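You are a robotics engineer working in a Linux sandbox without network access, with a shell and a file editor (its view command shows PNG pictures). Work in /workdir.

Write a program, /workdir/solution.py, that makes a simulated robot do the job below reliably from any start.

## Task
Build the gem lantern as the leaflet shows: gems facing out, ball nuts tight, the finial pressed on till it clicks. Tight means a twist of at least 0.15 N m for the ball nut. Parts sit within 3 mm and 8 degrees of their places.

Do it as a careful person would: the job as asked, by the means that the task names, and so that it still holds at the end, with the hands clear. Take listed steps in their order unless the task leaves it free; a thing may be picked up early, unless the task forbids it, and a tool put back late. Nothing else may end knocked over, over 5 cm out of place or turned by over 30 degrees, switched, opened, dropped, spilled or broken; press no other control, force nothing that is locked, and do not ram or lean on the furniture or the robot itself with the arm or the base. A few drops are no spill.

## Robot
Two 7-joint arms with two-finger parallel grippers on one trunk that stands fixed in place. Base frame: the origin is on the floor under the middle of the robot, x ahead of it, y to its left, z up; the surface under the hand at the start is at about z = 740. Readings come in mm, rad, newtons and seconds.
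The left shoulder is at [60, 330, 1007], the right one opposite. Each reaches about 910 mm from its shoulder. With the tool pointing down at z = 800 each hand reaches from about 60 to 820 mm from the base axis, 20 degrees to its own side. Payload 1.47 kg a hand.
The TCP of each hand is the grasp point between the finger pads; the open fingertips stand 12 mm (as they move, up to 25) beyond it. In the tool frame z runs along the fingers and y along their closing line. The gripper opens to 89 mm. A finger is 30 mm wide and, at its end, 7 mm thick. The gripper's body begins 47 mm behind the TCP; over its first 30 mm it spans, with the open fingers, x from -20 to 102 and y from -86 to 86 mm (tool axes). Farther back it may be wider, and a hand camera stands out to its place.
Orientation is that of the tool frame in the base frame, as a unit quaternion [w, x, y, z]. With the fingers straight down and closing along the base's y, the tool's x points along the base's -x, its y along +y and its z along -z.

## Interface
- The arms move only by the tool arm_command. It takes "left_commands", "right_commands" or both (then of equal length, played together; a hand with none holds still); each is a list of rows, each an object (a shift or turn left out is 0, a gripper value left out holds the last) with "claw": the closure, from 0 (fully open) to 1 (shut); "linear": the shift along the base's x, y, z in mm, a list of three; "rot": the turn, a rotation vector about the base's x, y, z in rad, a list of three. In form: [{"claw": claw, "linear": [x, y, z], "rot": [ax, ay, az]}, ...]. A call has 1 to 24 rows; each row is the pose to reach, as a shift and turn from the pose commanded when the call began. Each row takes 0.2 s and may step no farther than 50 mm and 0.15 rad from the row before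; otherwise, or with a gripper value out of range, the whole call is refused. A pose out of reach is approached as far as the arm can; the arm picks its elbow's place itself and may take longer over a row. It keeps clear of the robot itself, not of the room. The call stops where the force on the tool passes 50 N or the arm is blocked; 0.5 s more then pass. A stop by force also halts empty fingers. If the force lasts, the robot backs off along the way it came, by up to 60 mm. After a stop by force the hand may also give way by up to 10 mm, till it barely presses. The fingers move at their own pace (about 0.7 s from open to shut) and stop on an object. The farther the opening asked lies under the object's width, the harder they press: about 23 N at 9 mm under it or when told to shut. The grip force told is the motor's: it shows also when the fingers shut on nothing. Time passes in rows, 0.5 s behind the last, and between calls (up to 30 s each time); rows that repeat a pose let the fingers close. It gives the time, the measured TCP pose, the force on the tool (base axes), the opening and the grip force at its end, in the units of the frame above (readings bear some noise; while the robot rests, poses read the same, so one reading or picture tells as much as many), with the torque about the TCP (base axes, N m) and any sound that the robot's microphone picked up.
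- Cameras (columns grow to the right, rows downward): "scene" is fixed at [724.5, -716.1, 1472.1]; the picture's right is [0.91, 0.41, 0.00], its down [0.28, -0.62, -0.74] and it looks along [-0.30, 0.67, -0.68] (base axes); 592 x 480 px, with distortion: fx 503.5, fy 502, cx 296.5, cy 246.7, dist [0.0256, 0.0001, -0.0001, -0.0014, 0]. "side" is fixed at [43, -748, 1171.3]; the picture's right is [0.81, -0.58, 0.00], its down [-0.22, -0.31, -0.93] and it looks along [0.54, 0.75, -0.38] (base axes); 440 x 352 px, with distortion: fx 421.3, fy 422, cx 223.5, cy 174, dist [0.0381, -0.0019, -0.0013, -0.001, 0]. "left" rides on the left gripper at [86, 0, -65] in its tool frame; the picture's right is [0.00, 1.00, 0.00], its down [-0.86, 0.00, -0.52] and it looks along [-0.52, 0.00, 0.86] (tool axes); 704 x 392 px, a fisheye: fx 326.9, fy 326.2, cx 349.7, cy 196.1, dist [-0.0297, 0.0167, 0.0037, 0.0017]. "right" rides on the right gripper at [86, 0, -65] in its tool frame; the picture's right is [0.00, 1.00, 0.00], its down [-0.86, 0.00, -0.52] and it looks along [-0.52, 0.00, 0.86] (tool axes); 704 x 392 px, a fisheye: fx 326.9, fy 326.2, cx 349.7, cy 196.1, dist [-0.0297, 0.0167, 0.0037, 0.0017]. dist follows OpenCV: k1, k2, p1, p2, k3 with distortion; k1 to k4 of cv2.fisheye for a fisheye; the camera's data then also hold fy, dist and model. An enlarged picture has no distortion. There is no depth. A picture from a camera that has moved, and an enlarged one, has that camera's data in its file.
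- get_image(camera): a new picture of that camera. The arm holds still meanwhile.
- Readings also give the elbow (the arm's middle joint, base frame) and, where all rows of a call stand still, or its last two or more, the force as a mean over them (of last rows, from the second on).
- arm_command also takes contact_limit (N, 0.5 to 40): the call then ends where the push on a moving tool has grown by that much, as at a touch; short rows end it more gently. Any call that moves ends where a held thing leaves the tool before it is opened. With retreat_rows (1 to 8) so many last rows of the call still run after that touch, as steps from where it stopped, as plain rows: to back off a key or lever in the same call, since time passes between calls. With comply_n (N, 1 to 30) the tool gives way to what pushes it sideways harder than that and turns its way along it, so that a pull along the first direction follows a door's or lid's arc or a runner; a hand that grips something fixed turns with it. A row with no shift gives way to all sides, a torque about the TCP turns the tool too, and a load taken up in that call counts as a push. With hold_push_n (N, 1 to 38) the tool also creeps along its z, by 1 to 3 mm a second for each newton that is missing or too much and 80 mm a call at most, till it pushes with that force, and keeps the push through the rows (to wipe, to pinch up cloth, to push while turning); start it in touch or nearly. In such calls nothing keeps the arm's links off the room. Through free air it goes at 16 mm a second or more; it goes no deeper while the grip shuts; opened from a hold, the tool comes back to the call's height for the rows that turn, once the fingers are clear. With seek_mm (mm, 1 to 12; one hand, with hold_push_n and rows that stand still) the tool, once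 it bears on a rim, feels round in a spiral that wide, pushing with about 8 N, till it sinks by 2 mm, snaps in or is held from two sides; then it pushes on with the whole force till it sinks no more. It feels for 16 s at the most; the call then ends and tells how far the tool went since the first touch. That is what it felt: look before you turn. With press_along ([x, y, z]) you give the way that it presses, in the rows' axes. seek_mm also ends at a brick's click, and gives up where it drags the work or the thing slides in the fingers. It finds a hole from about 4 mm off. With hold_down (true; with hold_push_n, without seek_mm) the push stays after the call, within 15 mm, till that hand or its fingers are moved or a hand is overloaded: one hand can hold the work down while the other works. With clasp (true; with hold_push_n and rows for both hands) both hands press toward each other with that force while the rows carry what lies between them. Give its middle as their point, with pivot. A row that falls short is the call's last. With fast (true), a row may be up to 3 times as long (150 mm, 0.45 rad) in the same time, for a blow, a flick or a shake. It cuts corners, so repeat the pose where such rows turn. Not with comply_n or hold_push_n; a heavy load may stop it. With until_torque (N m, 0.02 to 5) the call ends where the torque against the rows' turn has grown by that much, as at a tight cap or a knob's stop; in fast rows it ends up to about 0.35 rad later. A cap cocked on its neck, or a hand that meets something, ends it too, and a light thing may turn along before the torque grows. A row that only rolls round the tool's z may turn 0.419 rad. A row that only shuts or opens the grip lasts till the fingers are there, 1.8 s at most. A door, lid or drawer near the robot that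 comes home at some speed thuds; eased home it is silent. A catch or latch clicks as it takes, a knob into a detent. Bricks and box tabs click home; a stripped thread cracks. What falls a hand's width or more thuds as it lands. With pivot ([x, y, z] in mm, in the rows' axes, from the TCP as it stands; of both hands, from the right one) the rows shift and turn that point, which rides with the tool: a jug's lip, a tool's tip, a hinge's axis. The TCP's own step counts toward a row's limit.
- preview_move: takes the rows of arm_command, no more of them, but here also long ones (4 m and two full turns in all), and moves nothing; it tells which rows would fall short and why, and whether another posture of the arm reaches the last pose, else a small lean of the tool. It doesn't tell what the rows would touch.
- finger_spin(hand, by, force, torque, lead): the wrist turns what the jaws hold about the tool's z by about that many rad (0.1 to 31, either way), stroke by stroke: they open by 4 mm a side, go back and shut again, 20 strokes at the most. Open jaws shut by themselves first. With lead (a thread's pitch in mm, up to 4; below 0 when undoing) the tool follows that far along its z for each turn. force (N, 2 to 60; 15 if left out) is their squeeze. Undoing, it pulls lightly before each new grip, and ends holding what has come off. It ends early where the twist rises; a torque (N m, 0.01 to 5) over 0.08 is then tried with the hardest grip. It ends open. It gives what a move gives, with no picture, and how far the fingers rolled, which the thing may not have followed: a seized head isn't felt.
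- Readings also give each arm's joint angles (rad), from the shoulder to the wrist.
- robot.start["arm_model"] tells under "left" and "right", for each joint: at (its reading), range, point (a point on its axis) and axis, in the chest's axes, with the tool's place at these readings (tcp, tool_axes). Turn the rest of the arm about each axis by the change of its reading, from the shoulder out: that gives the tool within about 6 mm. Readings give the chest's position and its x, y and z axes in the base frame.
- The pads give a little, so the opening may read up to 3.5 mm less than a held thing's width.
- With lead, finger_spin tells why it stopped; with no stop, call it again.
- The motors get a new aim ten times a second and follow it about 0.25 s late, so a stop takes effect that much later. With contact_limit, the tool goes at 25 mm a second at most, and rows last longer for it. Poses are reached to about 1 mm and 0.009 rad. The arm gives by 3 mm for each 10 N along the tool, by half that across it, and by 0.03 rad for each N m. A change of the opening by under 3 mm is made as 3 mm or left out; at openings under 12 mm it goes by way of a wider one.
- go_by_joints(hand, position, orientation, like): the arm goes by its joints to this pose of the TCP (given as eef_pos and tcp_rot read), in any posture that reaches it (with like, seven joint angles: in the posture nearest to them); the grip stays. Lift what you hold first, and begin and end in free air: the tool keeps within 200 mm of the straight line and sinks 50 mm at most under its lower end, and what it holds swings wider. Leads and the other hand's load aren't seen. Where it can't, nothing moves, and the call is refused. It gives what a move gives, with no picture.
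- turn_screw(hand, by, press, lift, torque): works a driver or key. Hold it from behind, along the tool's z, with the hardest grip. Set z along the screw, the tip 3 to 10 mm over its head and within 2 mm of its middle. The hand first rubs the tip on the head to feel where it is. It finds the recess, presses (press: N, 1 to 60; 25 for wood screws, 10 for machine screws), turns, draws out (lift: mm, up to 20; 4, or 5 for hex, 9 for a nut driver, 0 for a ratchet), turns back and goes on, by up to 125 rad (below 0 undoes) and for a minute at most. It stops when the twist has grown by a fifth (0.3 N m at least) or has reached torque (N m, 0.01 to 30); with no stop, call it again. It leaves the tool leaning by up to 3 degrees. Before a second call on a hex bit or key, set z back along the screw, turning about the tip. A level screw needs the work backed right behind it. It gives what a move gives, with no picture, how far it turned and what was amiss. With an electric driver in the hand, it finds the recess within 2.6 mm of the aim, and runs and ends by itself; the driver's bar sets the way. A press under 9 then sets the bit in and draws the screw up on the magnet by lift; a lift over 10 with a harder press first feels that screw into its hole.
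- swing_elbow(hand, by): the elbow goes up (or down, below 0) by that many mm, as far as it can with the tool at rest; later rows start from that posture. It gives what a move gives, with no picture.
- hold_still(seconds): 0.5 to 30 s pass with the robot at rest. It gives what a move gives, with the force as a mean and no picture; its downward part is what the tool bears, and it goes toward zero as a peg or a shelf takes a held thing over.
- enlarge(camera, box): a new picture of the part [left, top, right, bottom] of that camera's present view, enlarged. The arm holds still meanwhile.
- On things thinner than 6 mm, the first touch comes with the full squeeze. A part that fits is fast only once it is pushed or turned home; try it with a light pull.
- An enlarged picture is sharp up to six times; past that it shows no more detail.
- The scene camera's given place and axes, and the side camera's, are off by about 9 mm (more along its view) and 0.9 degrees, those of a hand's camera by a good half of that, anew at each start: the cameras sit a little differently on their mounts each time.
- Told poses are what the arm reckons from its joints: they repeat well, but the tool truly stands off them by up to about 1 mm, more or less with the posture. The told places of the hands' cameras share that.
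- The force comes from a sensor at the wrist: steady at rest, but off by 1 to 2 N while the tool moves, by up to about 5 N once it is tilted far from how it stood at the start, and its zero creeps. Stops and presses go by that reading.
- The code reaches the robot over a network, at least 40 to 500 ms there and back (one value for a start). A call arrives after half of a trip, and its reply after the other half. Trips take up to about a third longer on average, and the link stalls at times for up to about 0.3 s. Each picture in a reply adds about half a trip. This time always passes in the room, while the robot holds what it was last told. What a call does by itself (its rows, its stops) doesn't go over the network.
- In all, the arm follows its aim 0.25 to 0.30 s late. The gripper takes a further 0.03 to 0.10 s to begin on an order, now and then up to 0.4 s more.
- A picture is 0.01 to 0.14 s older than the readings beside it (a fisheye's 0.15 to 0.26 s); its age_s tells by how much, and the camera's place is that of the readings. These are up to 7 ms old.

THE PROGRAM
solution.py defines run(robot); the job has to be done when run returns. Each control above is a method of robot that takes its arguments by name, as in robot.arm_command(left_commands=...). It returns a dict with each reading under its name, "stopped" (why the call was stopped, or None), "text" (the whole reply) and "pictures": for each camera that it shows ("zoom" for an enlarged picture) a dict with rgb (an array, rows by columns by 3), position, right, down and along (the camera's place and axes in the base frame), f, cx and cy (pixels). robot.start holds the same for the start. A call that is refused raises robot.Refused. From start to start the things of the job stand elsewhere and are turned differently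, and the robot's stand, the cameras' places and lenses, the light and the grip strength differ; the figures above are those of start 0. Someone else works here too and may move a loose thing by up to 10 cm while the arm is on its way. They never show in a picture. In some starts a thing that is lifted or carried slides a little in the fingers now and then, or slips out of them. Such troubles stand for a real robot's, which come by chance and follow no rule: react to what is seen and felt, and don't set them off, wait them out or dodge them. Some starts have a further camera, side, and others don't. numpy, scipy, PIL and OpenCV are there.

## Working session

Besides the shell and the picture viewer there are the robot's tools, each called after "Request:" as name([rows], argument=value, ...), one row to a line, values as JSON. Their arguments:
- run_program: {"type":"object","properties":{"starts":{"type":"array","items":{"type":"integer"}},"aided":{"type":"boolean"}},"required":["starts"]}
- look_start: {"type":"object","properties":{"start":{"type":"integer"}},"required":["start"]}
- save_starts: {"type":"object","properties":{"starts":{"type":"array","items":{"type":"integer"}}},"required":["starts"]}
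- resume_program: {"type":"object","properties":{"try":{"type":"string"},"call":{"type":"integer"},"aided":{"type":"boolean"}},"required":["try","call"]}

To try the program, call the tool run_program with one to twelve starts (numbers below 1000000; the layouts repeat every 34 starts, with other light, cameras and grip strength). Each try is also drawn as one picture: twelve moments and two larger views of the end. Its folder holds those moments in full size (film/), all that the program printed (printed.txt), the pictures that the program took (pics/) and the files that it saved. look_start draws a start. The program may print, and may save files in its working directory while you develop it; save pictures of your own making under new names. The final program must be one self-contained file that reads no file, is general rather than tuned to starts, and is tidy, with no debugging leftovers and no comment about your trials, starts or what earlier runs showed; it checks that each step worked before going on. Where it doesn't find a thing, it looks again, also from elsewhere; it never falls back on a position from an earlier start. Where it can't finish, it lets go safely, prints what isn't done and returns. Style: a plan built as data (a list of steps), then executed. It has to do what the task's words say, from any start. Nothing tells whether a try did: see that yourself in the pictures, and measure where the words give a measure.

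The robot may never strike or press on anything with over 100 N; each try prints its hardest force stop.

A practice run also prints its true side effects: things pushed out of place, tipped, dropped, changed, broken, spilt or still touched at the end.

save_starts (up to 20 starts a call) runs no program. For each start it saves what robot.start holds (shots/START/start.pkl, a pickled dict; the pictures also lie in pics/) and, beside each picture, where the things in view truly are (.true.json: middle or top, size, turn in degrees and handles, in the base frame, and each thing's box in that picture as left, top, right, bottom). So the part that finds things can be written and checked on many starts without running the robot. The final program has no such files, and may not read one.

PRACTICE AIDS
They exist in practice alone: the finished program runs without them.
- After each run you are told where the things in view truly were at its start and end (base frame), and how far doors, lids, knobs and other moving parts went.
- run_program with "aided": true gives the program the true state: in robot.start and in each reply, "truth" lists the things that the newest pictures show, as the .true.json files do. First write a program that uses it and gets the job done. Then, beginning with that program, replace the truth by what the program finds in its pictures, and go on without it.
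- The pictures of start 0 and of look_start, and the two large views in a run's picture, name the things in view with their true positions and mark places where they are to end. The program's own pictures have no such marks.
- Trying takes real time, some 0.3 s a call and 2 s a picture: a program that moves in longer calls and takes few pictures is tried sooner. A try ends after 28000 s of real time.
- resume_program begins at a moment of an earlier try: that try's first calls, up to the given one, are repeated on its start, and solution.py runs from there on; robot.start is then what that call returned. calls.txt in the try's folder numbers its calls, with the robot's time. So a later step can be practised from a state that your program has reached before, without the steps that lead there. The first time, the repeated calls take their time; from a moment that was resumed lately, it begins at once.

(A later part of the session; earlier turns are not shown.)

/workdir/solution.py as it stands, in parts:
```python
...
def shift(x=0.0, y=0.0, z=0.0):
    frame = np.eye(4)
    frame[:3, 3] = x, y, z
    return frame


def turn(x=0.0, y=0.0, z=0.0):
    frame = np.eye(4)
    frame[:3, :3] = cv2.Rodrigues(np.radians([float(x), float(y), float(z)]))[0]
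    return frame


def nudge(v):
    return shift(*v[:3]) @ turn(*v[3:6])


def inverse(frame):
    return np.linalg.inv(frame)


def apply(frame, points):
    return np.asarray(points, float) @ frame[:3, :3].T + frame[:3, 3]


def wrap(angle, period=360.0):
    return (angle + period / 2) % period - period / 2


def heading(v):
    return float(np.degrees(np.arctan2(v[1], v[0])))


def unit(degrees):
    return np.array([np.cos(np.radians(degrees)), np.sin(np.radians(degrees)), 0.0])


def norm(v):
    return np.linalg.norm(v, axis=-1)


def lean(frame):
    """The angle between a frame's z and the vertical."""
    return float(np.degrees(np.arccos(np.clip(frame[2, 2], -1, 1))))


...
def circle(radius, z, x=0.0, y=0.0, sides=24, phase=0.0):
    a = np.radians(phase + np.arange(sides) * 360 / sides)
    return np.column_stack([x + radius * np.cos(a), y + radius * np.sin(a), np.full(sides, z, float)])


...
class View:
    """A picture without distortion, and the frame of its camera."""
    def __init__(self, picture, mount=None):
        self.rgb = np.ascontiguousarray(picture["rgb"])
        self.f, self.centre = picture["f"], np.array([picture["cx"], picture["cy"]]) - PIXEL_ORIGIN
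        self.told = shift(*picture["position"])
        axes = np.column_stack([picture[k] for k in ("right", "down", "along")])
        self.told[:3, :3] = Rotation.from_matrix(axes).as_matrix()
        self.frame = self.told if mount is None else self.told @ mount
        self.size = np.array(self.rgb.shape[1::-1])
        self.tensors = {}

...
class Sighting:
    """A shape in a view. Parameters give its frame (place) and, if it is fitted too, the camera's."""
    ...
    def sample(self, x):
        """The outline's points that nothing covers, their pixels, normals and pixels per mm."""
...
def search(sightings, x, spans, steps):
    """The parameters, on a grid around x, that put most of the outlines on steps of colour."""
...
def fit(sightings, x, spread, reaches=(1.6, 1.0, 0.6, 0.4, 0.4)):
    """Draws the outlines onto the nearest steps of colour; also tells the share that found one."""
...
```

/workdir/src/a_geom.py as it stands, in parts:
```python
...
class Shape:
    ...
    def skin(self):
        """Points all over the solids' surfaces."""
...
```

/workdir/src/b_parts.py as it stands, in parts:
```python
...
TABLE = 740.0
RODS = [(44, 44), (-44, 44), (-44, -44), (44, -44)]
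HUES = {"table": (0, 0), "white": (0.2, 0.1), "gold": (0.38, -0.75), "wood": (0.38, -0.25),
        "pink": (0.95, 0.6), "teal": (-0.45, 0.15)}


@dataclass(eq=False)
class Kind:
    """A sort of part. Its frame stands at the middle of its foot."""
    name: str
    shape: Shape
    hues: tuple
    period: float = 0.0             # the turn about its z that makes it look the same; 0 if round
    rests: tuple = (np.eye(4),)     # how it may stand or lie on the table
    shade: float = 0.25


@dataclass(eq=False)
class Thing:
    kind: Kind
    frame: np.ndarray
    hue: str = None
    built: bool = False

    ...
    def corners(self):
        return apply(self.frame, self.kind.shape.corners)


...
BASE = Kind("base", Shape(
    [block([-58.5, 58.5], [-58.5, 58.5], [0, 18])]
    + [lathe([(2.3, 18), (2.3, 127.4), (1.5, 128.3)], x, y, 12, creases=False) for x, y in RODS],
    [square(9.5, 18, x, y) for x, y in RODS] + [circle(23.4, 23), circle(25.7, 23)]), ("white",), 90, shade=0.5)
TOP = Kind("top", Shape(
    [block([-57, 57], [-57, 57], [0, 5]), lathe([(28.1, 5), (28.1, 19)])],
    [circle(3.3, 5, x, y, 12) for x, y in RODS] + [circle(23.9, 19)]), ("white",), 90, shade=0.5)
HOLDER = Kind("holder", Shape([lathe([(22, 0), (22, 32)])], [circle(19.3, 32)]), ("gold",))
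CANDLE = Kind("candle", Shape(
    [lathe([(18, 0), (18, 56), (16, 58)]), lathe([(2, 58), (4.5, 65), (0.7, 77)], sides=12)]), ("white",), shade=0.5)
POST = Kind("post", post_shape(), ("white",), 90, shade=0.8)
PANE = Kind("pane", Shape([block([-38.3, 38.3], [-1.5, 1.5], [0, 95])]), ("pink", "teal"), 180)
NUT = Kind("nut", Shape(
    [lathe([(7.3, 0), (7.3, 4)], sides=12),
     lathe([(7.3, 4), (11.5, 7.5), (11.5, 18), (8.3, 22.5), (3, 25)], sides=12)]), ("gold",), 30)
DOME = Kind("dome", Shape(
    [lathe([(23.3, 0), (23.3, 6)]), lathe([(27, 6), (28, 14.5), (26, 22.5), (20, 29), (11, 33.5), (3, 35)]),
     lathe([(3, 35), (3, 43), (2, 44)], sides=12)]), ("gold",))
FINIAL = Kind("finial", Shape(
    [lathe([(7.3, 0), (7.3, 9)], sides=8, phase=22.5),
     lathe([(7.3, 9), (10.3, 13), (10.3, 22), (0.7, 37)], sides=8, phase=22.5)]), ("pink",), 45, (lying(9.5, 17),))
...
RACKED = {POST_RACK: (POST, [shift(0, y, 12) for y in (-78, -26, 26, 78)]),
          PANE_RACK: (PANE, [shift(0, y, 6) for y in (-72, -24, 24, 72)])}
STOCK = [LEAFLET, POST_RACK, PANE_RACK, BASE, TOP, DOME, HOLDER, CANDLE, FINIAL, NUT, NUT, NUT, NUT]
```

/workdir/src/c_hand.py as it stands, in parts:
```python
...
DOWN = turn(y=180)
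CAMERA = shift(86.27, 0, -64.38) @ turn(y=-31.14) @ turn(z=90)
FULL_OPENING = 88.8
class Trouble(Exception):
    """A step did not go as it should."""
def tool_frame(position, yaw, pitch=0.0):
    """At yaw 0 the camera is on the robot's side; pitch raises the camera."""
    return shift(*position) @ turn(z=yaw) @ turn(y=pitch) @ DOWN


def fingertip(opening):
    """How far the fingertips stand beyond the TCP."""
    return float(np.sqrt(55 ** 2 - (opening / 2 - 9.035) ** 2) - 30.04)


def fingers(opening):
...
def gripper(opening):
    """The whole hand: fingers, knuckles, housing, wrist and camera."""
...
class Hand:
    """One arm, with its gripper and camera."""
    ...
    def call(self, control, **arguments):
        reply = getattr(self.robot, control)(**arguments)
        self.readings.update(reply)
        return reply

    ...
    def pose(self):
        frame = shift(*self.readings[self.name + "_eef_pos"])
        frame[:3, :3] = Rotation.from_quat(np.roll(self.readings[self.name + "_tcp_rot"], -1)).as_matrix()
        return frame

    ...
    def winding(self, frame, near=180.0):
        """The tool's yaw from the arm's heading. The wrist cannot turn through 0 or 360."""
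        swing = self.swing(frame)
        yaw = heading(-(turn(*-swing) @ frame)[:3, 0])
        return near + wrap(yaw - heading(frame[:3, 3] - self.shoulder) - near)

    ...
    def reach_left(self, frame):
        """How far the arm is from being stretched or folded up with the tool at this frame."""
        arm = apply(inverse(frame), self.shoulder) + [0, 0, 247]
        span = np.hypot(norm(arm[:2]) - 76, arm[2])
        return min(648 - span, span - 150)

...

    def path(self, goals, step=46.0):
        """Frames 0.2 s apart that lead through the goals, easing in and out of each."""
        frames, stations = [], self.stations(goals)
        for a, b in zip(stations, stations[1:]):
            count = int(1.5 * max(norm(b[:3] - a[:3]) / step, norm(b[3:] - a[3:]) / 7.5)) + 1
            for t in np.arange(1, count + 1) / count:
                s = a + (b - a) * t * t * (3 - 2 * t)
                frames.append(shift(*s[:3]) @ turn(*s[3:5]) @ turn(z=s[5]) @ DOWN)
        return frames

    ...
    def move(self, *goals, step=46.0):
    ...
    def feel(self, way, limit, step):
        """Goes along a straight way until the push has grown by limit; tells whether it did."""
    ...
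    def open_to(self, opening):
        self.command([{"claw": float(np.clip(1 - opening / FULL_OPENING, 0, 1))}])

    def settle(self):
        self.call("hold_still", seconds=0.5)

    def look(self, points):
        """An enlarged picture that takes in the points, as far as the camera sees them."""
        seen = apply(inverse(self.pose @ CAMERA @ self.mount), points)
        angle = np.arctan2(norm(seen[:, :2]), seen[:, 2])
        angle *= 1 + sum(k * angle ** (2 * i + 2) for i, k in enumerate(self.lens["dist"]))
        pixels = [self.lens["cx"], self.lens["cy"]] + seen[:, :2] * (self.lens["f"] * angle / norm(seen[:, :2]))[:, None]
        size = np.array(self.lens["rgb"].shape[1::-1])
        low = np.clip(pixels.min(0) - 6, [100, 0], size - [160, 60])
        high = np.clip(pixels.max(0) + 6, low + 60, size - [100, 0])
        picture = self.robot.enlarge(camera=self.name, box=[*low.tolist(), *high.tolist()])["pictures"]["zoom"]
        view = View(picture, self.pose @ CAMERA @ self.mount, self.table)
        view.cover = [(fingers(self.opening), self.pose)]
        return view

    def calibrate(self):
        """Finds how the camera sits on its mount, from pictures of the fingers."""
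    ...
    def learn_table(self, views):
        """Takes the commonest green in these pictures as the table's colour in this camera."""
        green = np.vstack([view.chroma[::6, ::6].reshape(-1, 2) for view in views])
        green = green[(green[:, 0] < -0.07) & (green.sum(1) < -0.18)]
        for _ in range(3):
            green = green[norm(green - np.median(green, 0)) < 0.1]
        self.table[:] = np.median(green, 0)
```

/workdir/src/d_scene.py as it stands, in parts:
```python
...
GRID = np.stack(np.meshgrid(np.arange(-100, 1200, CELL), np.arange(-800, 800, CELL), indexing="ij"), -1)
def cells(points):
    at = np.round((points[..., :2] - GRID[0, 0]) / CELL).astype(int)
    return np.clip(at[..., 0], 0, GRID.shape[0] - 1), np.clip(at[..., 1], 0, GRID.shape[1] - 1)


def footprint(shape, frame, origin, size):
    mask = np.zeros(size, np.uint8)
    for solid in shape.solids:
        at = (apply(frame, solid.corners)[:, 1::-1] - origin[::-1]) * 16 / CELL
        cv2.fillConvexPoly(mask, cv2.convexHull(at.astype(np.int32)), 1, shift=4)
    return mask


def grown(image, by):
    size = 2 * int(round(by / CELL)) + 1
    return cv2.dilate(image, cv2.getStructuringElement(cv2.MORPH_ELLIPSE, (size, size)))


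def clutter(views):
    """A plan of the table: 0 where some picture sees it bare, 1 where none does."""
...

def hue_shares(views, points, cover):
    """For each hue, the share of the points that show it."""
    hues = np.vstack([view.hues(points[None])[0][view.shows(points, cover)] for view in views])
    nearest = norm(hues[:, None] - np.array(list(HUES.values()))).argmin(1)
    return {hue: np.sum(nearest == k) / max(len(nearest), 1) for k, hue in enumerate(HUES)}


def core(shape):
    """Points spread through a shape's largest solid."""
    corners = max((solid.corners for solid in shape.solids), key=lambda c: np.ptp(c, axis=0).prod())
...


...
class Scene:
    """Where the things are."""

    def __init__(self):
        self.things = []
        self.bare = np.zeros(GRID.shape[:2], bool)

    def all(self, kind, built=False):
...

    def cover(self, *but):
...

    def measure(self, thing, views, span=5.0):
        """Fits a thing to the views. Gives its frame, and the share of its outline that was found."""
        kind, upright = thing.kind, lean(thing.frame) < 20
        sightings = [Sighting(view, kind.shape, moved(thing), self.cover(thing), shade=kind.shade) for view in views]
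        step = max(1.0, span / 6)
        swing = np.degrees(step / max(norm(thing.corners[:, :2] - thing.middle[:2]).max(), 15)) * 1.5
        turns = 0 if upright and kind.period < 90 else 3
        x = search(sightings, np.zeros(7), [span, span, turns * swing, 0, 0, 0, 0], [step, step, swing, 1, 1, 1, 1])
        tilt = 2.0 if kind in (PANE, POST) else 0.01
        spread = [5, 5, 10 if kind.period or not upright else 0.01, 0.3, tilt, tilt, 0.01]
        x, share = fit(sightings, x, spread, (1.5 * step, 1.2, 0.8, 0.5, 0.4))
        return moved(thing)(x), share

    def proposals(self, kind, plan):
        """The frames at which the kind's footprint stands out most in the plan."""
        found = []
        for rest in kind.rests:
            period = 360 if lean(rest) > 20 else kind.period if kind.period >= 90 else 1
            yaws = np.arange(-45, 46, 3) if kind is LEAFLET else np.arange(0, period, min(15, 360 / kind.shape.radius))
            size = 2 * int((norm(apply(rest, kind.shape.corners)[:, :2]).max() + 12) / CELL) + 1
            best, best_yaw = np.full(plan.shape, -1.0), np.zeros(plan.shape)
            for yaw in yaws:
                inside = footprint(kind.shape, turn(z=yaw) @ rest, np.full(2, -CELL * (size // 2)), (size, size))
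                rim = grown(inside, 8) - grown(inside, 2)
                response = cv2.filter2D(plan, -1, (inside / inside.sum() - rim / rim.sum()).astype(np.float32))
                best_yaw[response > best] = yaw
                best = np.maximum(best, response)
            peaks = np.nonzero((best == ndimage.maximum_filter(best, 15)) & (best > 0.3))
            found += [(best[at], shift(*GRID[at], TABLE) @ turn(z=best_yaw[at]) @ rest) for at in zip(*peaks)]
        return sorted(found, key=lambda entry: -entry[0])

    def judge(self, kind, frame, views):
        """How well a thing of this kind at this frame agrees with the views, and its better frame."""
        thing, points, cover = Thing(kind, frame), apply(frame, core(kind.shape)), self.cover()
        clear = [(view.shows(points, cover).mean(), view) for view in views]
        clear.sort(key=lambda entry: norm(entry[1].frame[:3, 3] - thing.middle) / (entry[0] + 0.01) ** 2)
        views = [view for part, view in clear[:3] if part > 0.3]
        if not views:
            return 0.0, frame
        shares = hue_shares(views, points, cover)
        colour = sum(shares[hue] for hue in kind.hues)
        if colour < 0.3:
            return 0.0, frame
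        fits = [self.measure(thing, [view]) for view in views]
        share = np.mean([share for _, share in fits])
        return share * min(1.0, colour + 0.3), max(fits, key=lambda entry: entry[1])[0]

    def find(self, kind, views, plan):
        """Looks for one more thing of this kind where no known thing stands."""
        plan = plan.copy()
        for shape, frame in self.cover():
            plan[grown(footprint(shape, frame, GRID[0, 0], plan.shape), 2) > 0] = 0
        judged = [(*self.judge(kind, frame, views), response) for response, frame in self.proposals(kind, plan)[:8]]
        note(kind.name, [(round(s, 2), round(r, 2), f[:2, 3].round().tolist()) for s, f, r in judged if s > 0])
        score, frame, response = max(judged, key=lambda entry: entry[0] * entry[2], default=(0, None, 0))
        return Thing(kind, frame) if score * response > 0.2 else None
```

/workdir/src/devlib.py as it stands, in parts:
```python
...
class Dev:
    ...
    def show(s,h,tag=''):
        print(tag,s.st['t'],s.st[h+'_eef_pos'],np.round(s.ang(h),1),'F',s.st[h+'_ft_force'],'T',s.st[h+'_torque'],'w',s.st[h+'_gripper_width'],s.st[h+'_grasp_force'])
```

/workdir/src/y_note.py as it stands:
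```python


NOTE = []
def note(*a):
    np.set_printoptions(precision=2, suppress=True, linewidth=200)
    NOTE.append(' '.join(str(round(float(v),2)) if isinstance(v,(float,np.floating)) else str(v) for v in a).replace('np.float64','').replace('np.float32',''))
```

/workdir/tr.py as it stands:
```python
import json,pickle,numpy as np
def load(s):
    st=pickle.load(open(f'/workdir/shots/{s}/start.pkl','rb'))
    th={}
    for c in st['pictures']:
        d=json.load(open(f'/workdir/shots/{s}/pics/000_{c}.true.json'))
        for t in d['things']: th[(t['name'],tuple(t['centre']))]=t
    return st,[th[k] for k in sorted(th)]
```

```bash
cd /workdir && python3 - <<'E'
p='/workdir/src/c_hand.py'; s=open(p).read()
s=s.replace('''        view = View(picture, self.pose @ CAMERA @ self.mount, self.table)
        view.cover = [(fingers(self.opening), self.pose)]
''','''        told = shift(*picture["position"])
        told[:3, :3] = Rotation.from_matrix(np.column_stack([picture[k] for k in ("right", "down", "along")])).as_matrix()
        view = View(picture, told @ self.mount, self.table)
        view.tool = told @ inverse(CAMERA)
        view.cover = [(fingers(self.opening), view.tool)]
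''')
open(p,'w').write(s)

p='/workdir/src/b_parts.py'; s=open(p).read()
s=s.replace('''HUES = {"table": (0, 0), "white": (0.2, 0.1), "gold": (0.38, -0.75), "wood": (0.38, -0.25),
        "pink": (0.95, 0.6), "teal": (-0.45, 0.15)}
''','''HUES = {"table": (0, 0), "white": (0.2, 0.07), "gold": (0.35, -0.58), "wood": (0.34, -0.17),
        "pink": (0.8, 0.48), "teal": (-0.35, 0.12)}
''')
s+='''

@dataclass
class Grip:
    """Where the pads take a part, how far down the fingers may reach, and the way they close."""
    height: float
    floor: float
    width: float
    ways: tuple = tuple(range(0, 360, 15))


SQUARELY = (0, 90, 180, 270)
GRIPS = {BASE: [Grip(21.5, 19.5, 51.4, SQUARELY)], TOP: [Grip(13, 6.5, 56.2)], HOLDER: [Grip(22, 11, 44)],
         CANDLE: [Grip(48, 37, 36)], POST: [Grip(89, 77, 18, SQUARELY)],
         PANE: [Grip(88, 79, 3, (90, 270))], NUT: [Grip(13, 4, 22.4)], DOME: [Grip(15, 8, 56)],
         FINIAL: [Grip(17.5, 9, 19, tuple(range(0, 360, 45)))]}
'''
open(p,'w').write(s)

p='/workdir/src/d_scene.py'; s=open(p).read()
s=s.replace('''def footprint(shape, frame, origin, size):
    mask = np.zeros(size, np.uint8)
    for solid in shape.solids:''','''def footprint(solids, frame, origin=GRID[0, 0], size=GRID.shape[:2]):
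    mask = np.zeros(size, np.uint8)
    for solid in solids:''')
s=s.replace("footprint(kind.shape, turn","footprint(shape.solids, turn").replace("footprint(shape, frame, GRID[0, 0], plan.shape)","footprint(shape.solids, frame)")
s=s.replace('''        x = search(sightings, np.zeros(7), [span, span, turns * swing, 0, 0, 0, 0], [step, step, swing, 1, 1, 1, 1])
        tilt = 2.0 if kind in (PANE, POST) else 0.01
        spread = [5, 5, 10 if kind.period or not upright else 0.01, 0.3, tilt, tilt, 0.01]
''','''        x = search(sightings, np.zeros(7), (0, span, step), (1, span, step), (2, turns * swing, swing))
        tilt = 2 if kind in (PANE, POST) else 0
        spread = [5, 5, 10 if kind.period or not upright else 0, 0.3, tilt, tilt, 0]
''')
s=s.replace("        found = []\n        for rest","        found, shape = [], kind.shape\n        for rest")
s=s.replace('''def hue_shares(''','''class Room:
    """The heights of the things, widened by three margins."""
    MARGINS = (2, 6, 14)

    def __init__(self, cover):
        top = np.zeros(GRID.shape[:2], np.float32)
        for shape, frame in cover:
            for solid in shape.solids:
                at = np.nonzero(footprint([solid], frame))
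                planes, levels = solid.planes @ inverse(frame), apply(frame, solid.corners)[:, 2]
                up = planes[planes[:, 2] > 0.05]
                roof = (-(GRID[at] @ up[:, :2].T + up[:, 3]) / up[:, 2]).min(1)
                top[at] = np.maximum(top[at], np.clip(roof, levels.min(), levels.max()))
        self.maps = [np.maximum(grown(top, margin) + margin / 2, TABLE) for margin in self.MARGINS]

    def around(self, points):
        """The widest margin that the points keep from all things; 0 if they meet one."""
        at = cells(points)
        return max([m for m, top in zip(self.MARGINS, self.maps) if np.all(points[..., 2] > top[at])], default=0)


def hue_shares(''')
s=s.replace('''        thing, points, cover = Thing(kind, frame), apply(frame, core(kind.shape)), self.cover()
''','''        thing, points, cover = Thing(kind, frame), apply(frame, core(kind.shape)), self.cover()
''')
s=s.replace('''        share = np.mean([share for _, share in fits])
        return share * min(1.0, colour + 0.3), max(fits, key=lambda entry: entry[1])[0]
''','''        frame = max(fits, key=lambda entry: entry[1])[0]
        if kind in RACKED:
            part, slots = RACKED[kind]
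            fits += [self.measure(Thing(part, frame @ slot), views[:1]) for slot in slots]
        return np.mean([share for _, share in fits]) * min(1.0, colour + 0.3), frame
''')
s=s.replace('''        judged = [(*self.judge(kind, frame, views), response) for response, frame in self.proposals(kind, plan)[:8]]
''','''        judged = []
        for response, frame in self.proposals(kind, plan)[:8]:
            if all(response > score * earlier for score, _, earlier in judged):
                judged.append((*self.judge(kind, frame, views), response))
''')
s=s.replace("(best > 0.3))","(best > 0.3) & self.within_reach)")
s=s.replace('''    def __init__(self):
        self.things = []
''','''    def __init__(self, shoulders):
        self.things = []
        self.within_reach = np.min([norm(GRID - s[:2]) for s in shoulders], 0) < 1000
        self.within_reach &= (GRID[..., 0] > 150) & (np.abs(GRID[..., 1]) < 640)
''')
open(p,'w').write(s)
E
sed -i 's/STOCK = .*/STOCK = [LEAFLET, POST_RACK, PANE_RACK, TOP, BASE, DOME, HOLDER, CANDLE, FINIAL, NUT, NUT, NUT, NUT]/' src/b_parts.py
cat > src/e_grasp.py <<'E'


# ---------------------------------------------------------------- choosing grasps

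PITCHES = (0, 15, 30, 45, -15)
CROWDING = {0: np.inf, 2: 3.0, 6: 0.7, 14: 0.0}


@dataclass
class Seat:
    """A part's place in the lantern, and how far above it the part first meets something."""
    kind: Kind
    frame: np.ndarray
    depth: float
    hue: str = None


@dataclass
class Grasp:
    hand: Hand
    thing: Thing
    in_hand: np.ndarray
    width: float
    cost: float = 0.0

    @property
    def tool(self):
        return self.thing.frame @ inverse(self.in_hand)

    @property
    def opening(self):
        return min(self.width + 16, FULL_OPENING)

    @property
    def rise(self):
        """How far above the grasp the fingertips are well clear of the thing."""
        tips = apply(self.tool, fingers(self.opening).corners)[:, 2].min()
        return self.thing.corners[:, 2].max() + 30 - tips


def strain(hand, tool, rise):
    """How ill the arm can take a pose and rise from it; infinite if it cannot."""
    reach = min(hand.reach_left(tool), hand.reach_left(shift(z=rise) @ tool))
    twist = abs(hand.winding(tool) - 180)
    if reach < 10 or twist > 148:
        return np.inf
    return 5 * np.exp(-reach / 20) + 2 * (twist / 148) ** 4 + (180 - lean(tool)) / 15


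def crowding(room, tool, openings):
    return CROWDING[room.around(apply(tool, np.vstack([gripper(round(w)).skin for w in openings])))]


def holds(thing):
    """The ways to hold a thing as it stands or lies: its frame in the tool's, and its width."""
    upright = lean(thing.frame) < 20
    for grip in GRIPS[thing.kind]:
        point = apply(thing.frame, [0, 0, grip.height])
        room_below = grip.height - grip.floor if upright else min(point[2] - TABLE - 1.5, 12)
        for way, pitch in itertools.product(grip.ways, PITCHES):
            closing = thing.frame[:3, :3] @ unit(way)
            if abs(closing[2]) < 0.12:
                level = turn(z=heading(closing) - 90) @ turn(x=np.degrees(np.arcsin(closing[2])))
                sine, cosine = np.sin(np.radians(pitch)), np.cos(np.radians(pitch))
                aside = 12.5 * sine
                depth = (room_below - abs(sine) * (15.25 - abs(aside))) / cosine
                tool = shift(*point) @ level @ turn(y=pitch) @ DOWN @ shift(aside, 0, depth - fingertip(grip.width))
                if depth > 2.5:
                    yield inverse(tool) @ thing.frame, grip.width


def grasps(hands, thing, room):
    """The grasps that the arms can take, best first."""
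    found = []
    for (in_hand, width), hand in itertools.product(holds(thing), hands):
        grasp = Grasp(hand, thing, in_hand, width)
        grasp.cost = strain(hand, grasp.tool, 70)
        if grasp.cost < np.inf:
            grasp.cost += crowding(room, grasp.tool, (width, grasp.opening))
        if grasp.cost < np.inf:
            found.append(grasp)
    return sorted(found, key=lambda grasp: grasp.cost)


def best_setting(grasp, seat, base, room):
    """The cost of the best way to set a part in its seat with this grasp, and its turn there."""
    kind, hand = seat.kind, grasp.hand
    best = (np.inf, 0)
    for spin in range(0, 360, 360 if kind is PANE else 90 if kind.period == 90 else 15):
        tool = base @ seat.frame @ turn(z=spin) @ inverse(grasp.in_hand)
        cost = strain(hand, tool, seat.depth + 25) + abs(hand.winding(tool) - hand.winding(grasp.tool)) / 400
        cost += 0.6 * (1 - hand.side * tool[1, 0] + 0.3 * hand.side * tool[1, 2])
        if lean(tool) < 125:
            continue
        if cost < best[0]:
            best = min(best, (cost + crowding(room, tool, (grasp.width, grasp.width + 10)), spin))
    return best


def best_transfer(hands, things, seat, base, scene):
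    """The best grasp that takes one of the things straight to the seat, and its turn there."""
    best, built = (np.inf, None, 0), Room(scene.cover(*things[:1]))
    for thing in things:
        for grasp in grasps(hands, thing, Room(scene.cover(thing))):
            if grasp.cost < best[0] and (seat.kind is not NUT or abs(grasp.in_hand[2, 2]) > 0.99):
                cost, spin = best_setting(grasp, seat, base, built)
                if grasp.cost + cost < best[0]:
                    best = (grasp.cost + cost, grasp, spin)
    return best[1:]
E
cat > src/f_build.py <<'E'


# ---------------------------------------------------------------- building

HIGH = 1046.0
LOOKOUTS = ((380, 400), (540, 420), (700, 380), (680, 120), (530, 110), (370, 110))
WIDE = np.array([[x, y, 100] for x in (-80, 80) for y in (-64, 40)])
GAP = 9.0
UP = np.array([0.0, 0.0, 1.0])


class Builder:
    def __init__(self, robot):
        readings = dict(robot.start)
        self.hands = [Hand(robot, name, readings) for name in ("left", "right")]
        self.scene = Scene([hand.shoulder for hand in self.hands])

    @property
    def base(self):
        return self.scene.all(BASE, built=True)[0]

    def other(self, hand):
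        return self.hands[hand is self.hands[0]]

    # -------- getting about

    def travel(self, hand, goal, arrive=0.0):
        """Goes over the things to a goal, no higher than it has to; arrive is the least last descent."""
        room, points = Room(self.scene.cover(hand.load)), gripper(round(hand.opening)).skin[::3]
        if hand.load:
            points = np.vstack([points, apply(hand.in_hand, hand.load.kind.shape.skin)])

        def raised(frame, level):
            rises = [r for r in np.arange(0, level - frame[2, 3] + 1, 5) if hand.reach_left(shift(z=r) @ frame) > 6]
            return shift(z=max(rises, default=0)) @ frame

        def drawn_in(frame, by):
            return shift(*-by * unit(heading(frame[:3, 3] - hand.shoulder))) @ frame

        start = hand.pose
        lowest = max(min(start[2, 3], goal[2, 3]), goal[2, 3] + arrive)
        for margin, inward, level in itertools.product((14, 6), (0, 70, 140), np.arange(lowest, 1150, 20)):
            goals = [raised(start, level), raised(goal, level)]
            if inward:
                goals[1:1] = [raised(drawn_in(start, inward), level), raised(drawn_in(goal, inward), level)]
            frames = np.array(hand.path(goals, 25, since=1))
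            swept = np.einsum("fij,pj->fpi", frames[:, :3, :3], points) + frames[:, None, :3, 3]
            if room.around(swept) >= margin and min(map(hand.reach_left, frames)) > 3:
                self.make_way(self.other(hand), frames)
                return hand.move(*goals, goal)
        raise Trouble(f"no free way for the {hand.name} hand")

    def make_way(self, hand, frames):
        apart = frames[:, :2, 3] - hand.pose[:2, 3]
        if hand.pose[1, 3] * hand.side < 480 and (norm(apart).min() < 250 or (apart[:, 1] * hand.side).max() > -120):
            self.park(hand)

    def park(self, hand):
        self.travel(hand, tool_frame([290, 520 * hand.side, HIGH], 180))

    def watch(self, hand):
        """Puts the idle hand where its camera sees the lantern from the side."""
        room, base, options = Room(self.scene.cover()), self.base.frame, []
        for bearing, distance in itertools.product(hand.side * np.arange(60, 141, 10), (350, 390)):
            eye = base[:3, 3] + distance * unit(bearing) + [0, 0, 330]
            tool = tool_frame(eye, bearing + 180, -28) @ shift(*-CAMERA[:3, 3])
            slant = abs(wrap(bearing - heading(base[:3, 0]), 90))
            cost = strain(hand, tool, 0) + crowding(room, tool, [FULL_OPENING]) + distance / 100
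            options.append((cost + abs(abs(bearing) - 100) / 25 + abs(slant - 27) / 15, len(options), tool))
        tool = min(options)[2]
        if norm(tool[:3, 3] - hand.pose[:3, 3]) > 60 or norm(tool[:3, 0] - hand.pose[:3, 0]) > 0.2:
            self.travel(hand, tool)
            hand.open_to(FULL_OPENING)

    # -------- steps

    def survey(self):
        """Sets up the cameras and finds all things from above."""
        views = []
        for hand in self.hands:
            hand.move(shift(z=max(0, HIGH - hand.pose[2, 3])) @ hand.pose, tool_frame([290, 520 * hand.side, HIGH], 180))
        for hand in self.hands:
            own = []
            for x, y in LOOKOUTS:
                hand.move(tool_frame([x, y * hand.side, HIGH], 180, 15))
                hand.settle()
                if not own:
                    hand.calibrate()
                own.append(hand.look(apply(hand.pose @ CAMERA, WIDE)))
            hand.learn_table(own)
            hand.move(tool_frame([290, 520 * hand.side, HIGH], 180))
            views += own
        plan = clutter(views)
        self.scene.bare = plan < 0.5
        for kind in STOCK:
            thing = self.scene.find(kind, views, plan)
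            if not thing:
                raise Trouble(f"the {kind.name} was not found")
            thing.built = kind is BASE
            self.scene.things.append(thing)
            if kind in RACKED:
                part, slots = RACKED[kind]
                self.scene.things += [Thing(part, thing.frame @ slot) for slot in slots]
        for pane in self.scene.all(PANE):
            points = apply(pane.frame, [[x, 0, z] for x in range(-30, 31, 6) for z in (70, 80, 90)])
            shares = hue_shares(views, points, self.scene.cover(pane))
            pane.hue = max(PANE.hues, key=shares.get)
            if pane.frame[0, 1] > 0:
                pane.frame = pane.frame @ turn(z=180)
            note("pane", pane.frame[:3, 3], shares)

    def look_at(self, hand, *things):
        hand.settle()
        return hand.look(np.vstack([thing.corners for thing in things]))

    def take(self, grasp):
        """Picks a thing up, after a last look at it from just above."""
        hand, thing = grasp.hand, grasp.thing
        hand.open_to(grasp.opening)
        self.travel(hand, shift(z=grasp.rise) @ grasp.tool)
        for span in (7, 3):
            before = thing.frame
            frame, share = self.scene.measure(thing, [self.look_at(hand, thing)], span)
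            note("take", thing.kind.name, hand.name, frame[:3, 3], (frame - before)[:3, 3], share)
            if share < 0.3:
                raise Trouble(f"the {thing.kind.name} is no longer where it was")
            if thing.kind.period < 90 and lean(frame) < 20:
                frame[:3, :3] = before[:3, :3]
            thing.frame = frame
            if span == 7:
                hand.move(shift(z=grasp.rise - 20) @ grasp.tool)
                if hand.feel([0, 0, grasp.tool[2, 3] - hand.pose[2, 3]], 5, 4):
                    raise Trouble(f"the fingers met something on their way to the {thing.kind.name}")
        hand.move(grasp.tool)
        hand.open_to(grasp.width - 10)
        note(" grip", hand.opening, hand.force, hand.readings[hand.name + "_grasp_force"])
        if not -4 < hand.opening - grasp.width < 2.5:
            raise Trouble(f"the fingers did not close on the {thing.kind.name}")
        hand.load, hand.in_hand = thing, grasp.in_hand

    def align(self, hand, seat, spin):
        """Measures the held part against the lantern with both cameras; gives the tool's seated frame."""
        part, base, witness = hand.load, self.base, self.other(hand)
        part.frame = hand.pose @ hand.in_hand
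        target = base.frame @ seat.frame
        mouth = apply(target, [0, 0, seat.depth])
        near = sorted((t for t in self.scene.things if t.built and t is not base),
                      key=lambda t: norm(t.corners - mouth).min())[:3]
        hand.settle()
        own = hand.look(np.vstack([part.corners, base.corners]))
        side = witness.look(np.vstack([part.corners, base.corners, apply(hand.pose, fingers(hand.opening).corners)]))
        side.cover.append((gripper(round(hand.opening)), own.tool))
        part.frame = own.tool @ hand.in_hand
        pivot, pads = shift(*mouth), shift(z=fingertip(hand.opening) - 9)

        def lantern(x):
            return shift(*x[0:3]) @ pivot @ turn(*x[3:6]) @ inverse(pivot)

        def in_hand(x):
            return pads @ nudge(x[6:12]) @ inverse(pads) @ hand.in_hand

        def sightings(thing, place):
            return [Sighting(view, thing.kind.shape, place, self.scene.cover(thing), camera, thing.kind.shade, 300)
                    for view, camera in ((own, None), (side, lambda x: shift(*x[12:15]) @ side.frame))]

        held = sightings(part, lambda x: own.tool @ in_hand(x))
        fixed = [sightings(t, lambda x, t=t: lantern(x) @ t.frame) for t in [base, *near]]
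        by_own, by_side = [pair[0] for pair in fixed], [pair[1] for pair in fixed]
        across = 12 + int(abs(side.frame[1, 0]) > abs(side.frame[0, 0]))
        x = search(by_own, np.zeros(15), (0, 5, 0.8), (1, 5, 0.8))
        x, _ = fit(by_own, x, [3, 3, 0.5, 0, 0, 2] + [0] * 9)
        x = search(by_side, x, (across, 8, 0.8), (14, 8, 0.8))
        x, _ = fit(by_side, x, [0] * 12 + [3, 3, 3])
        x = search(held, x, (6, 7, 0.7), (8, 7, 0.7), (10, 9, 1.5))
        spin_free = 2 if seat.kind.period == 90 else 0.3
        x, _ = fit(held + by_own + by_side, x, [3, 3, 3, 0.2, 0.2, 2, 3, 0.5, 3, 0.3, 3, spin_free, 3, 3, 3])
        shares = [fit(group, x, [1e-3] * 15, (0.4,))[1] for group in (held[:1], held[1:], by_own, by_side)]
        note(" align", x, np.array(shares))
        debug(held + by_own + by_side, x)
        if max(shares[:2]) < 0.3 or max(shares[2:]) < 0.3:
            raise Trouble(f"the {part.kind.name} and the lantern were not both seen")
        hand.in_hand = in_hand(x)
        seated = lantern(x) @ target @ turn(z=spin)
        level = shift(*lantern(x)[:2, 3]) @ turn(z=x[5])
        level[:2, 3] += (apply(lantern(x), mouth) - apply(level, mouth))[:2]
        for thing in self.scene.things:
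            if thing.built:
                thing.frame = level @ thing.frame
        return seated @ inverse(own.tool @ hand.in_hand) @ hand.pose

    def insert(self, hand, seat, spin):
        part, above = hand.load, shift(z=seat.depth + GAP)
        self.travel(hand, above @ self.base.frame @ seat.frame @ turn(z=spin) @ inverse(hand.in_hand))
        self.watch(self.other(hand))
        for _ in range(3):
            seated = self.align(hand, seat, spin)
            error = norm(apply(above @ seated @ hand.in_hand, part.kind.shape.corners)
                         - apply(hand.pose @ hand.in_hand, part.kind.shape.corners)).max()
            hand.move(above @ seated)
            if error < 2.5:
                break
        hand.move(shift(z=seat.depth + 3) @ seated)
        note(" enter", error, (hand.pose - seated)[:3, 3])
        for level, step, limit in ((max(seat.depth - 5, 0), 0.7, 5), (8, 4, 8), (-3, 0.7, 8)):
            way = seated[2, 3] + level - hand.pose[2, 3]
            if way < -1:
                met = hand.feel([0, 0, way], limit, step)
                note(" down", met, (hand.pose - seated)[:3, 3], hand.force)
                if met:
                    break
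        return seated

    def let_go(self, hand, rise):
        thing = hand.load
        thing.frame = hand.pose @ hand.in_hand
        hand.open_to(hand.opening + 12)
        hand.load = None
        hand.move(shift(z=rise) @ hand.pose)

    def fit_part(self, seat):
        loose = [t for t in self.scene.all(seat.kind) if t.hue == seat.hue]
        grasp, spin = best_transfer(self.hands, loose, seat, self.base.frame, self.scene)
        if not grasp:
            raise Trouble(f"no way to take the {seat.kind.name} to its place")
        hand, thing = grasp.hand, grasp.thing
        self.watch(self.other(hand))
        self.take(grasp)
        seated = self.insert(hand, seat, spin)
        if hand.pose[2, 3] > seated[2, 3] + 6:
            raise Trouble(f"the {seat.kind.name} did not go in")
        if seat.kind is NUT:
            for _ in range(3):
                r = hand.call("finger_spin", hand=hand.name, by=20, force=15, torque=0.25, lead=0.8)
                note(r["text"], (hand.pose - seated)[:3, 3])
                if "tight" in r["text"] or "twist" in r["text"]: break
            hand.load = None
            hand.move(shift(z=50) @ hand.pose)
        elif seat.kind is FINIAL:
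            hand.feel([0, 0, -10], 25, 0.5)
            note(hand.readings["text"], (hand.pose - seated)[:3, 3])
            self.let_go(hand, 50)
        else:
            self.let_go(hand, grasp.rise)
        thing.frame, thing.built = self.base.frame @ seat.frame @ turn(z=spin), True
E
cat > src/g_plan.py <<'E'


# ---------------------------------------------------------------- the plan

SEATS = [Seat(HOLDER, shift(z=18), 5), Seat(CANDLE, shift(z=21), 29),
         *(Seat(POST, shift(x, y, 14), 114.5) for x, y in RODS),
         *(Seat(PANE, turn(z=90 * k) @ shift(0, 44, 18), 96, hue) for k, hue in enumerate(2 * PANE.hues)),
         Seat(TOP, shift(z=114), 14.5),
         *(Seat(NUT, shift(x, y, 119), 9.5) for x, y in RODS),
         Seat(DOME, shift(z=127), 6), Seat(FINIAL, shift(z=162), 9)]


def run(robot):
    builder = Builder(robot)
    builder.survey()
    for seat in SEATS:
        try:
            builder.fit_part(seat)
        except Trouble as trouble:
            print("not done:", trouble)
            note("TROUBLE", trouble)
            return
E
cat >> src/y_note.py <<'E'
_DBG=[0]
def debug(sights,x):
    ims={}
    for s in sights:
        im=ims.setdefault(id(s.view),s.view.rgb[...,::-1].copy())
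        for p in s.sample(x)[1]: cv2.circle(im,(int(round(p[0]*16)),int(round(p[1]*16))),12,(0,0,255),-1,cv2.LINE_AA,4)
    _DBG[0]+=1; NOTE[-1]+=' d%02d'%_DBG[0]
    cv2.imwrite('d%02d.jpg'%_DBG[0],np.hstack([cv2.resize(m,(704,704)) for m in ims.values()]))
E
python3 - <<'E'
p='/workdir/src/c_hand.py'; s=open(p).read()
s=s.replace('''    def path(self, goals, step=46.0):
        """Frames 0.2 s apart that lead through the goals, easing in and out of each."""
        frames, stations = [], self.stations(goals)
        for a, b in zip(stations, stations[1:]):
''','''    def path(self, goals, step=46.0, since=0):
        """Frames 0.2 s apart that lead through the goals, easing in and out of each."""
        frames, stations = [], self.stations(goals)[since:]
        for a, b in zip(stations, stations[1:]):
''')
open(p,'w').write(s)
E
cat > mk.sh <<'E'
#!/bin/bash
cd /workdir; cat src/{a_geom,b_parts,c_hand,d_scene,e_grasp,f_build,g_plan,y_note,z_rec}.py > solution.py; python3 -c "compile(open('solution.py').read(),'s','exec')"
E
chmod +x mk.sh; ./mk.sh
cat > fake.py <<'E'
"""offline: replay a recorded survey, then a kinematic fake; checks the planner for crashes"""
E
python3 - <<'E'
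import sys; sys.path[:0]=['/workdir']
from tr import *
for s in (5,14,28,17,12,16):
    st,th=load(s); print(s,[(t['name'][-5:],t['centre'][:2]) for t in th if 'post' not in t['name'] and 'pane' not in t['name']])
E
```

```text
5 [('l nut', [392.0, -188.0]), ('l nut', [456.0, -245.0]), ('l nut', [587.0, -86.0]), (' base', [422.0, 86.0]), (' dome', [378.0, -349.0]), ('n top', [434.0, -53.0]), ('andle', [583.0, -217.0]), ('older', [621.0, 10.0])]
14 [('l nut', [431.0, -276.0]), ('l nut', [475.0, -312.0]), ('l nut', [597.0, -307.0]), (' base', [502.0, 159.0]), (' dome', [586.0, -234.0]), ('n top', [497.0, -50.0]), ('andle', [499.0, -211.0]), ('older', [374.0, 27.0])]
28 [('l nut', [571.0, -279.0]), ('l nut', [635.0, 156.0]), ('l nut', [663.0, -124.0]), (' base', [466.0, 141.0]), (' dome', [486.0, -241.0]), ('n top', [461.0, -115.0]), ('andle', [699.0, 92.0]), ('older', [674.0, -47.0])]
17 [('l nut', [459.0, -260.0]), ('l nut', [589.0, -297.0]), ('l nut', [607.0, -194.0]), (' base', [445.0, 54.0]), (' dome', [576.0, 144.0]), ('n top', [389.0, -126.0]), ('andle', [638.0, -3.0]), ('older', [660.0, 115.0])]
12 [('l nut', [460.0, -290.0]), ('l nut', [552.0, -155.0]), ('l nut', [662.0, 95.0]), (' base', [464.0, 149.0]), (' dome', [728.0, -148.0]), ('n top', [452.0, -100.0]), ('andle', [596.0, -10.0]), ('older', [594.0, 63.0])]
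16 [('l nut', [380.0, 57.0]), ('l nut', [579.0, -24.0]), ('l nut', [647.0, 146.0]), (' base', [506.0, 114.0]), (' dome', [438.0, -241.0]), ('n top', [463.0, -92.0]), ('andle', [707.0, -204.0]), ('older', [620.0, -195.0])]
```

Request:
run_program(starts=[5,14])

```text
start 5: the program crashed; ended at 155 s after 86 calls; force stops 0; side effects: none; picture: runs/013_start5/film.png
truly, at the start (base frame, mm): lantern base middle [422.0, 86.0, 804.0], turned -179.0 degrees; grooved post middle [507.0, 442.0, 802.0], turned -109.0 degrees; gem pane middle [427.0, 267.0, 793.0], turned -88.0 degrees; grooved post middle [556.0, 425.0, 802.0], turned -109.0 degrees; gem pane middle [475.0, 268.0, 793.0], turned -88.0 degrees; grooved post middle [605.0, 407.0, 802.0], turned -109.0 degrees; gem pane middle [571.0, 271.0, 793.0], turned -88.0 degrees; grooved post middle [654.0, 390.0, 802.0], turned -109.0 degrees; gem pane middle [523.0, 270.0, 793.0], turned -88.0 degrees; votive holder middle [621.0, 10.0, 756.0], turned -164.0 degrees; votive candle middle [583.0, -217.0, 779.0], turned 83.0 degrees; lantern top middle [434.0, -53.0, 749.0], turned 178.0 degrees; lantern dome middle [378.0, -349.0, 762.0], turned 43.0 degrees; ball nut middle [456.0, -245.0, 752.0], turned -122.0 degrees; ball nut middle [587.0, -86.0, 752.0], turned -152.0 degrees; ball nut middle [392.0, -188.0, 752.0], turned -160.0 degrees
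truly, at the end (base frame, mm): lantern base middle [422.0, 86.0, 804.0], turned -179.0 degrees; grooved post middle [507.0, 442.0, 802.0], turned -109.0 degrees; gem pane middle [427.0, 267.0, 793.0], turned -88.0 degrees; grooved post middle [556.0, 425.0, 802.0], turned -109.0 degrees; gem pane middle [475.0, 268.0, 793.0], turned -88.0 degrees; grooved post middle [605.0, 407.0, 802.0], turned -109.0 degrees; gem pane middle [571.0, 271.0, 793.0], turned -88.0 degrees; grooved post middle [654.0, 390.0, 802.0], turned -109.0 degrees; gem pane middle [523.0, 270.0, 793.0], turned -88.0 degrees; votive holder middle [424.0, 87.0, 777.0], turned -163.0 degrees; votive candle middle [583.0, -217.0, 779.0], turned 83.0 degrees; lantern top middle [434.0, -53.0, 749.0], turned 178.0 degrees; lantern dome middle [378.0, -349.0, 762.0], turned 43.0 degrees; ball nut middle [456.0, -245.0, 752.0], turned -122.0 degrees; ball nut middle [587.0, -86.0, 752.0], turned -152.0 degrees; ball nut middle [392.0, -188.0, 752.0], turned -160.0 degrees
n.py", line 898, in travel
    self.make_way(self.other(hand), frames)
    ~~~~~~~~~~~~~^^^^^^^^^^^^^^^^^^^^^^^^^^
  File "solution.py", line 905, in make_way
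    self.park(hand)
    ~~~~~~~~~^^^^^^
  File "solution.py", line 908, in park
    self.travel(hand, tool_frame([290, 520 * hand.side, HIGH], 180))
    ~~~~~~~~~~~^^^^^^^^^^^^^^^^^^^^^^^^^^^^^^^^^^^^^^^^^^^^^^^^^^^^^
  File "solution.py", line 898, in travel
    self.make_way(self.other(hand), frames)
    ~~~~~~~~~~~~~^^^^^^^^^^^^^^^^^^^^^^^^^^
  File "solution.py", line 905, in make_way
    self.park(hand)
    ~~~~~~~~~^^^^^^
  File "solution.py", line 908, in park
    self.travel(hand, tool_frame([290, 520 * hand.side, HIGH], 180))
    ~~~~~~~~~~~^^^^^^^^^^^^^^^^^^^^^^^^^^^^^^^^^^^^^^^^^^^^^^^^^^^^^
  File "solution.py", line 898, in travel
    self.make_way(self.other(hand), frames)
    ~~~~~~~~~~~~~^^^^^^^^^^^^^^^^^^^^^^^^^^
  File "solution.py", line 905, in make_way
    self.park(hand)
    ~~~~~~~~~^^^^^^
  File "solution.py", line 908, in park
    self.travel(hand, tool_frame([290, 520 * hand.side, HIGH], 180))
    ~~~~~~~~~~~^^^^^^^^^^^^^^^^^^^^^^^^^^^^^^^^^^^^^^^^^^^^^^^^^^^^^
  File "solution.py", line 898, in travel
    self.make_way(self.other(hand), frames)
    ~~~~~~~~~~~~~^^^^^^^^^^^^^^^^^^^^^^^^^^
  File "solution.py", line 905, in make_way
    self.park(hand)
    ~~~~~~~~~^^^^^^
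  File "solution.py", line 908, in park
    self.travel(hand, tool_frame([290, 520 * hand.side, HIGH], 180))
    ~~~~~~~~~~~^^^^^^^^^^^^^^^^^^^^^^^^^^^^^^^^^^^^^^^^^^^^^^^^^^^^^
  File "solution.py", line 878, in travel
    room, points = Room(self.scene.cover(hand.load)), gripper(round(hand.opening)).skin[::3]
                   ~~~~^^^^^^^^^^^^^^^^^^^^^^^^^^^^^
  File "solution.py", line 632, in __init__
    planes, levels = solid.planes @ inverse(frame), apply(frame, solid.corners)[:, 2]
                                    ~~~~~~~^^^^^^^
  File "solution.py", line 32, in inverse
    return np.linalg.inv(frame)
           ~~~~~~~~~~~~~^^^^^^^
    t, result_t = _commonType(a)
                  ~~~~~~~~~~~^^^
    if isComplexType(type_):
       ~~~~~~~~~~~~~^^^^^^^
RecursionError: maximum recursion depth exceeded

start 14: the program ran to its end; ended at 150 s after 72 calls; force stops 1, the hardest at 50 N; side effects: ln cup is still touched; picture: runs/013_start14/film.png
truly, at the start (base frame, mm): lantern base middle [502.0, 159.0, 804.0], turned 91.0 degrees; grooved post middle [481.0, 462.0, 802.0], turned -94.0 degrees; gem pane middle [449.0, 346.0, 793.0], turned -93.0 degrees; grooved post middle [532.0, 459.0, 802.0], turned -94.0 degrees; gem pane middle [497.0, 343.0, 793.0], turned -93.0 degrees; grooved post middle [584.0, 455.0, 802.0], turned -94.0 degrees; gem pane middle [593.0, 339.0, 793.0], turned -93.0 degrees; grooved post middle [636.0, 452.0, 802.0], turned -94.0 degrees; gem pane middle [545.0, 341.0, 793.0], turned -93.0 degrees; votive holder middle [374.0, 27.0, 756.0], turned 7.0 degrees; votive candle middle [499.0, -211.0, 779.0], turned 40.0 degrees; lantern top middle [497.0, -50.0, 749.0], turned -140.0 degrees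; lantern dome middle [586.0, -234.0, 762.0], turned 165.0 degrees; ball nut middle [475.0, -312.0, 752.0], turned -67.0 degrees; ball nut middle [431.0, -276.0, 752.0], turned 175.0 degrees; ball nut middle [597.0, -307.0, 752.0], turned 172.0 degrees
truly, at the end (base frame, mm): lantern base middle [510.0, 143.0, 804.0], turned 94.0 degrees; grooved post middle [481.0, 462.0, 802.0], turned -94.0 degrees; gem pane middle [449.0, 346.0, 793.0], turned -93.0 degrees; grooved post middle [532.0, 459.0, 802.0], turned -94.0 degrees; gem pane middle [497.0, 343.0, 793.0], turned -93.0 degrees; grooved post middle [584.0, 455.0, 802.0], turned -94.0 degrees; gem pane middle [593.0, 339.0, 793.0], turned -93.0 degrees; grooved post middle [636.0, 452.0, 802.0], turned -94.0 degrees; gem pane middle [545.0, 341.0, 793.0], turned -93.0 degrees; votive holder middle [462.0, 227.0, 833.0], turned 38.0 degrees; votive candle middle [499.0, -211.0, 779.0], turned 40.0 degrees; lantern top middle [497.0, -50.0, 749.0], turned -140.0 degrees; lantern dome middle [586.0, -234.0, 762.0], turned 165.0 degrees; ball nut middle [475.0, -312.0, 752.0], turned -67.0 degrees; ball nut middle [431.0, -276.0, 752.0], turned 175.0 degrees; ball nut middle [597.0, -307.0, 752.0], turned 172.0 degrees
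not done: the left arm stopped short: stopped in row 13 (left hand): the force on the tool passed its limit at 50 N (the readings are from after the stop); the commanded pose is now the measured one
```

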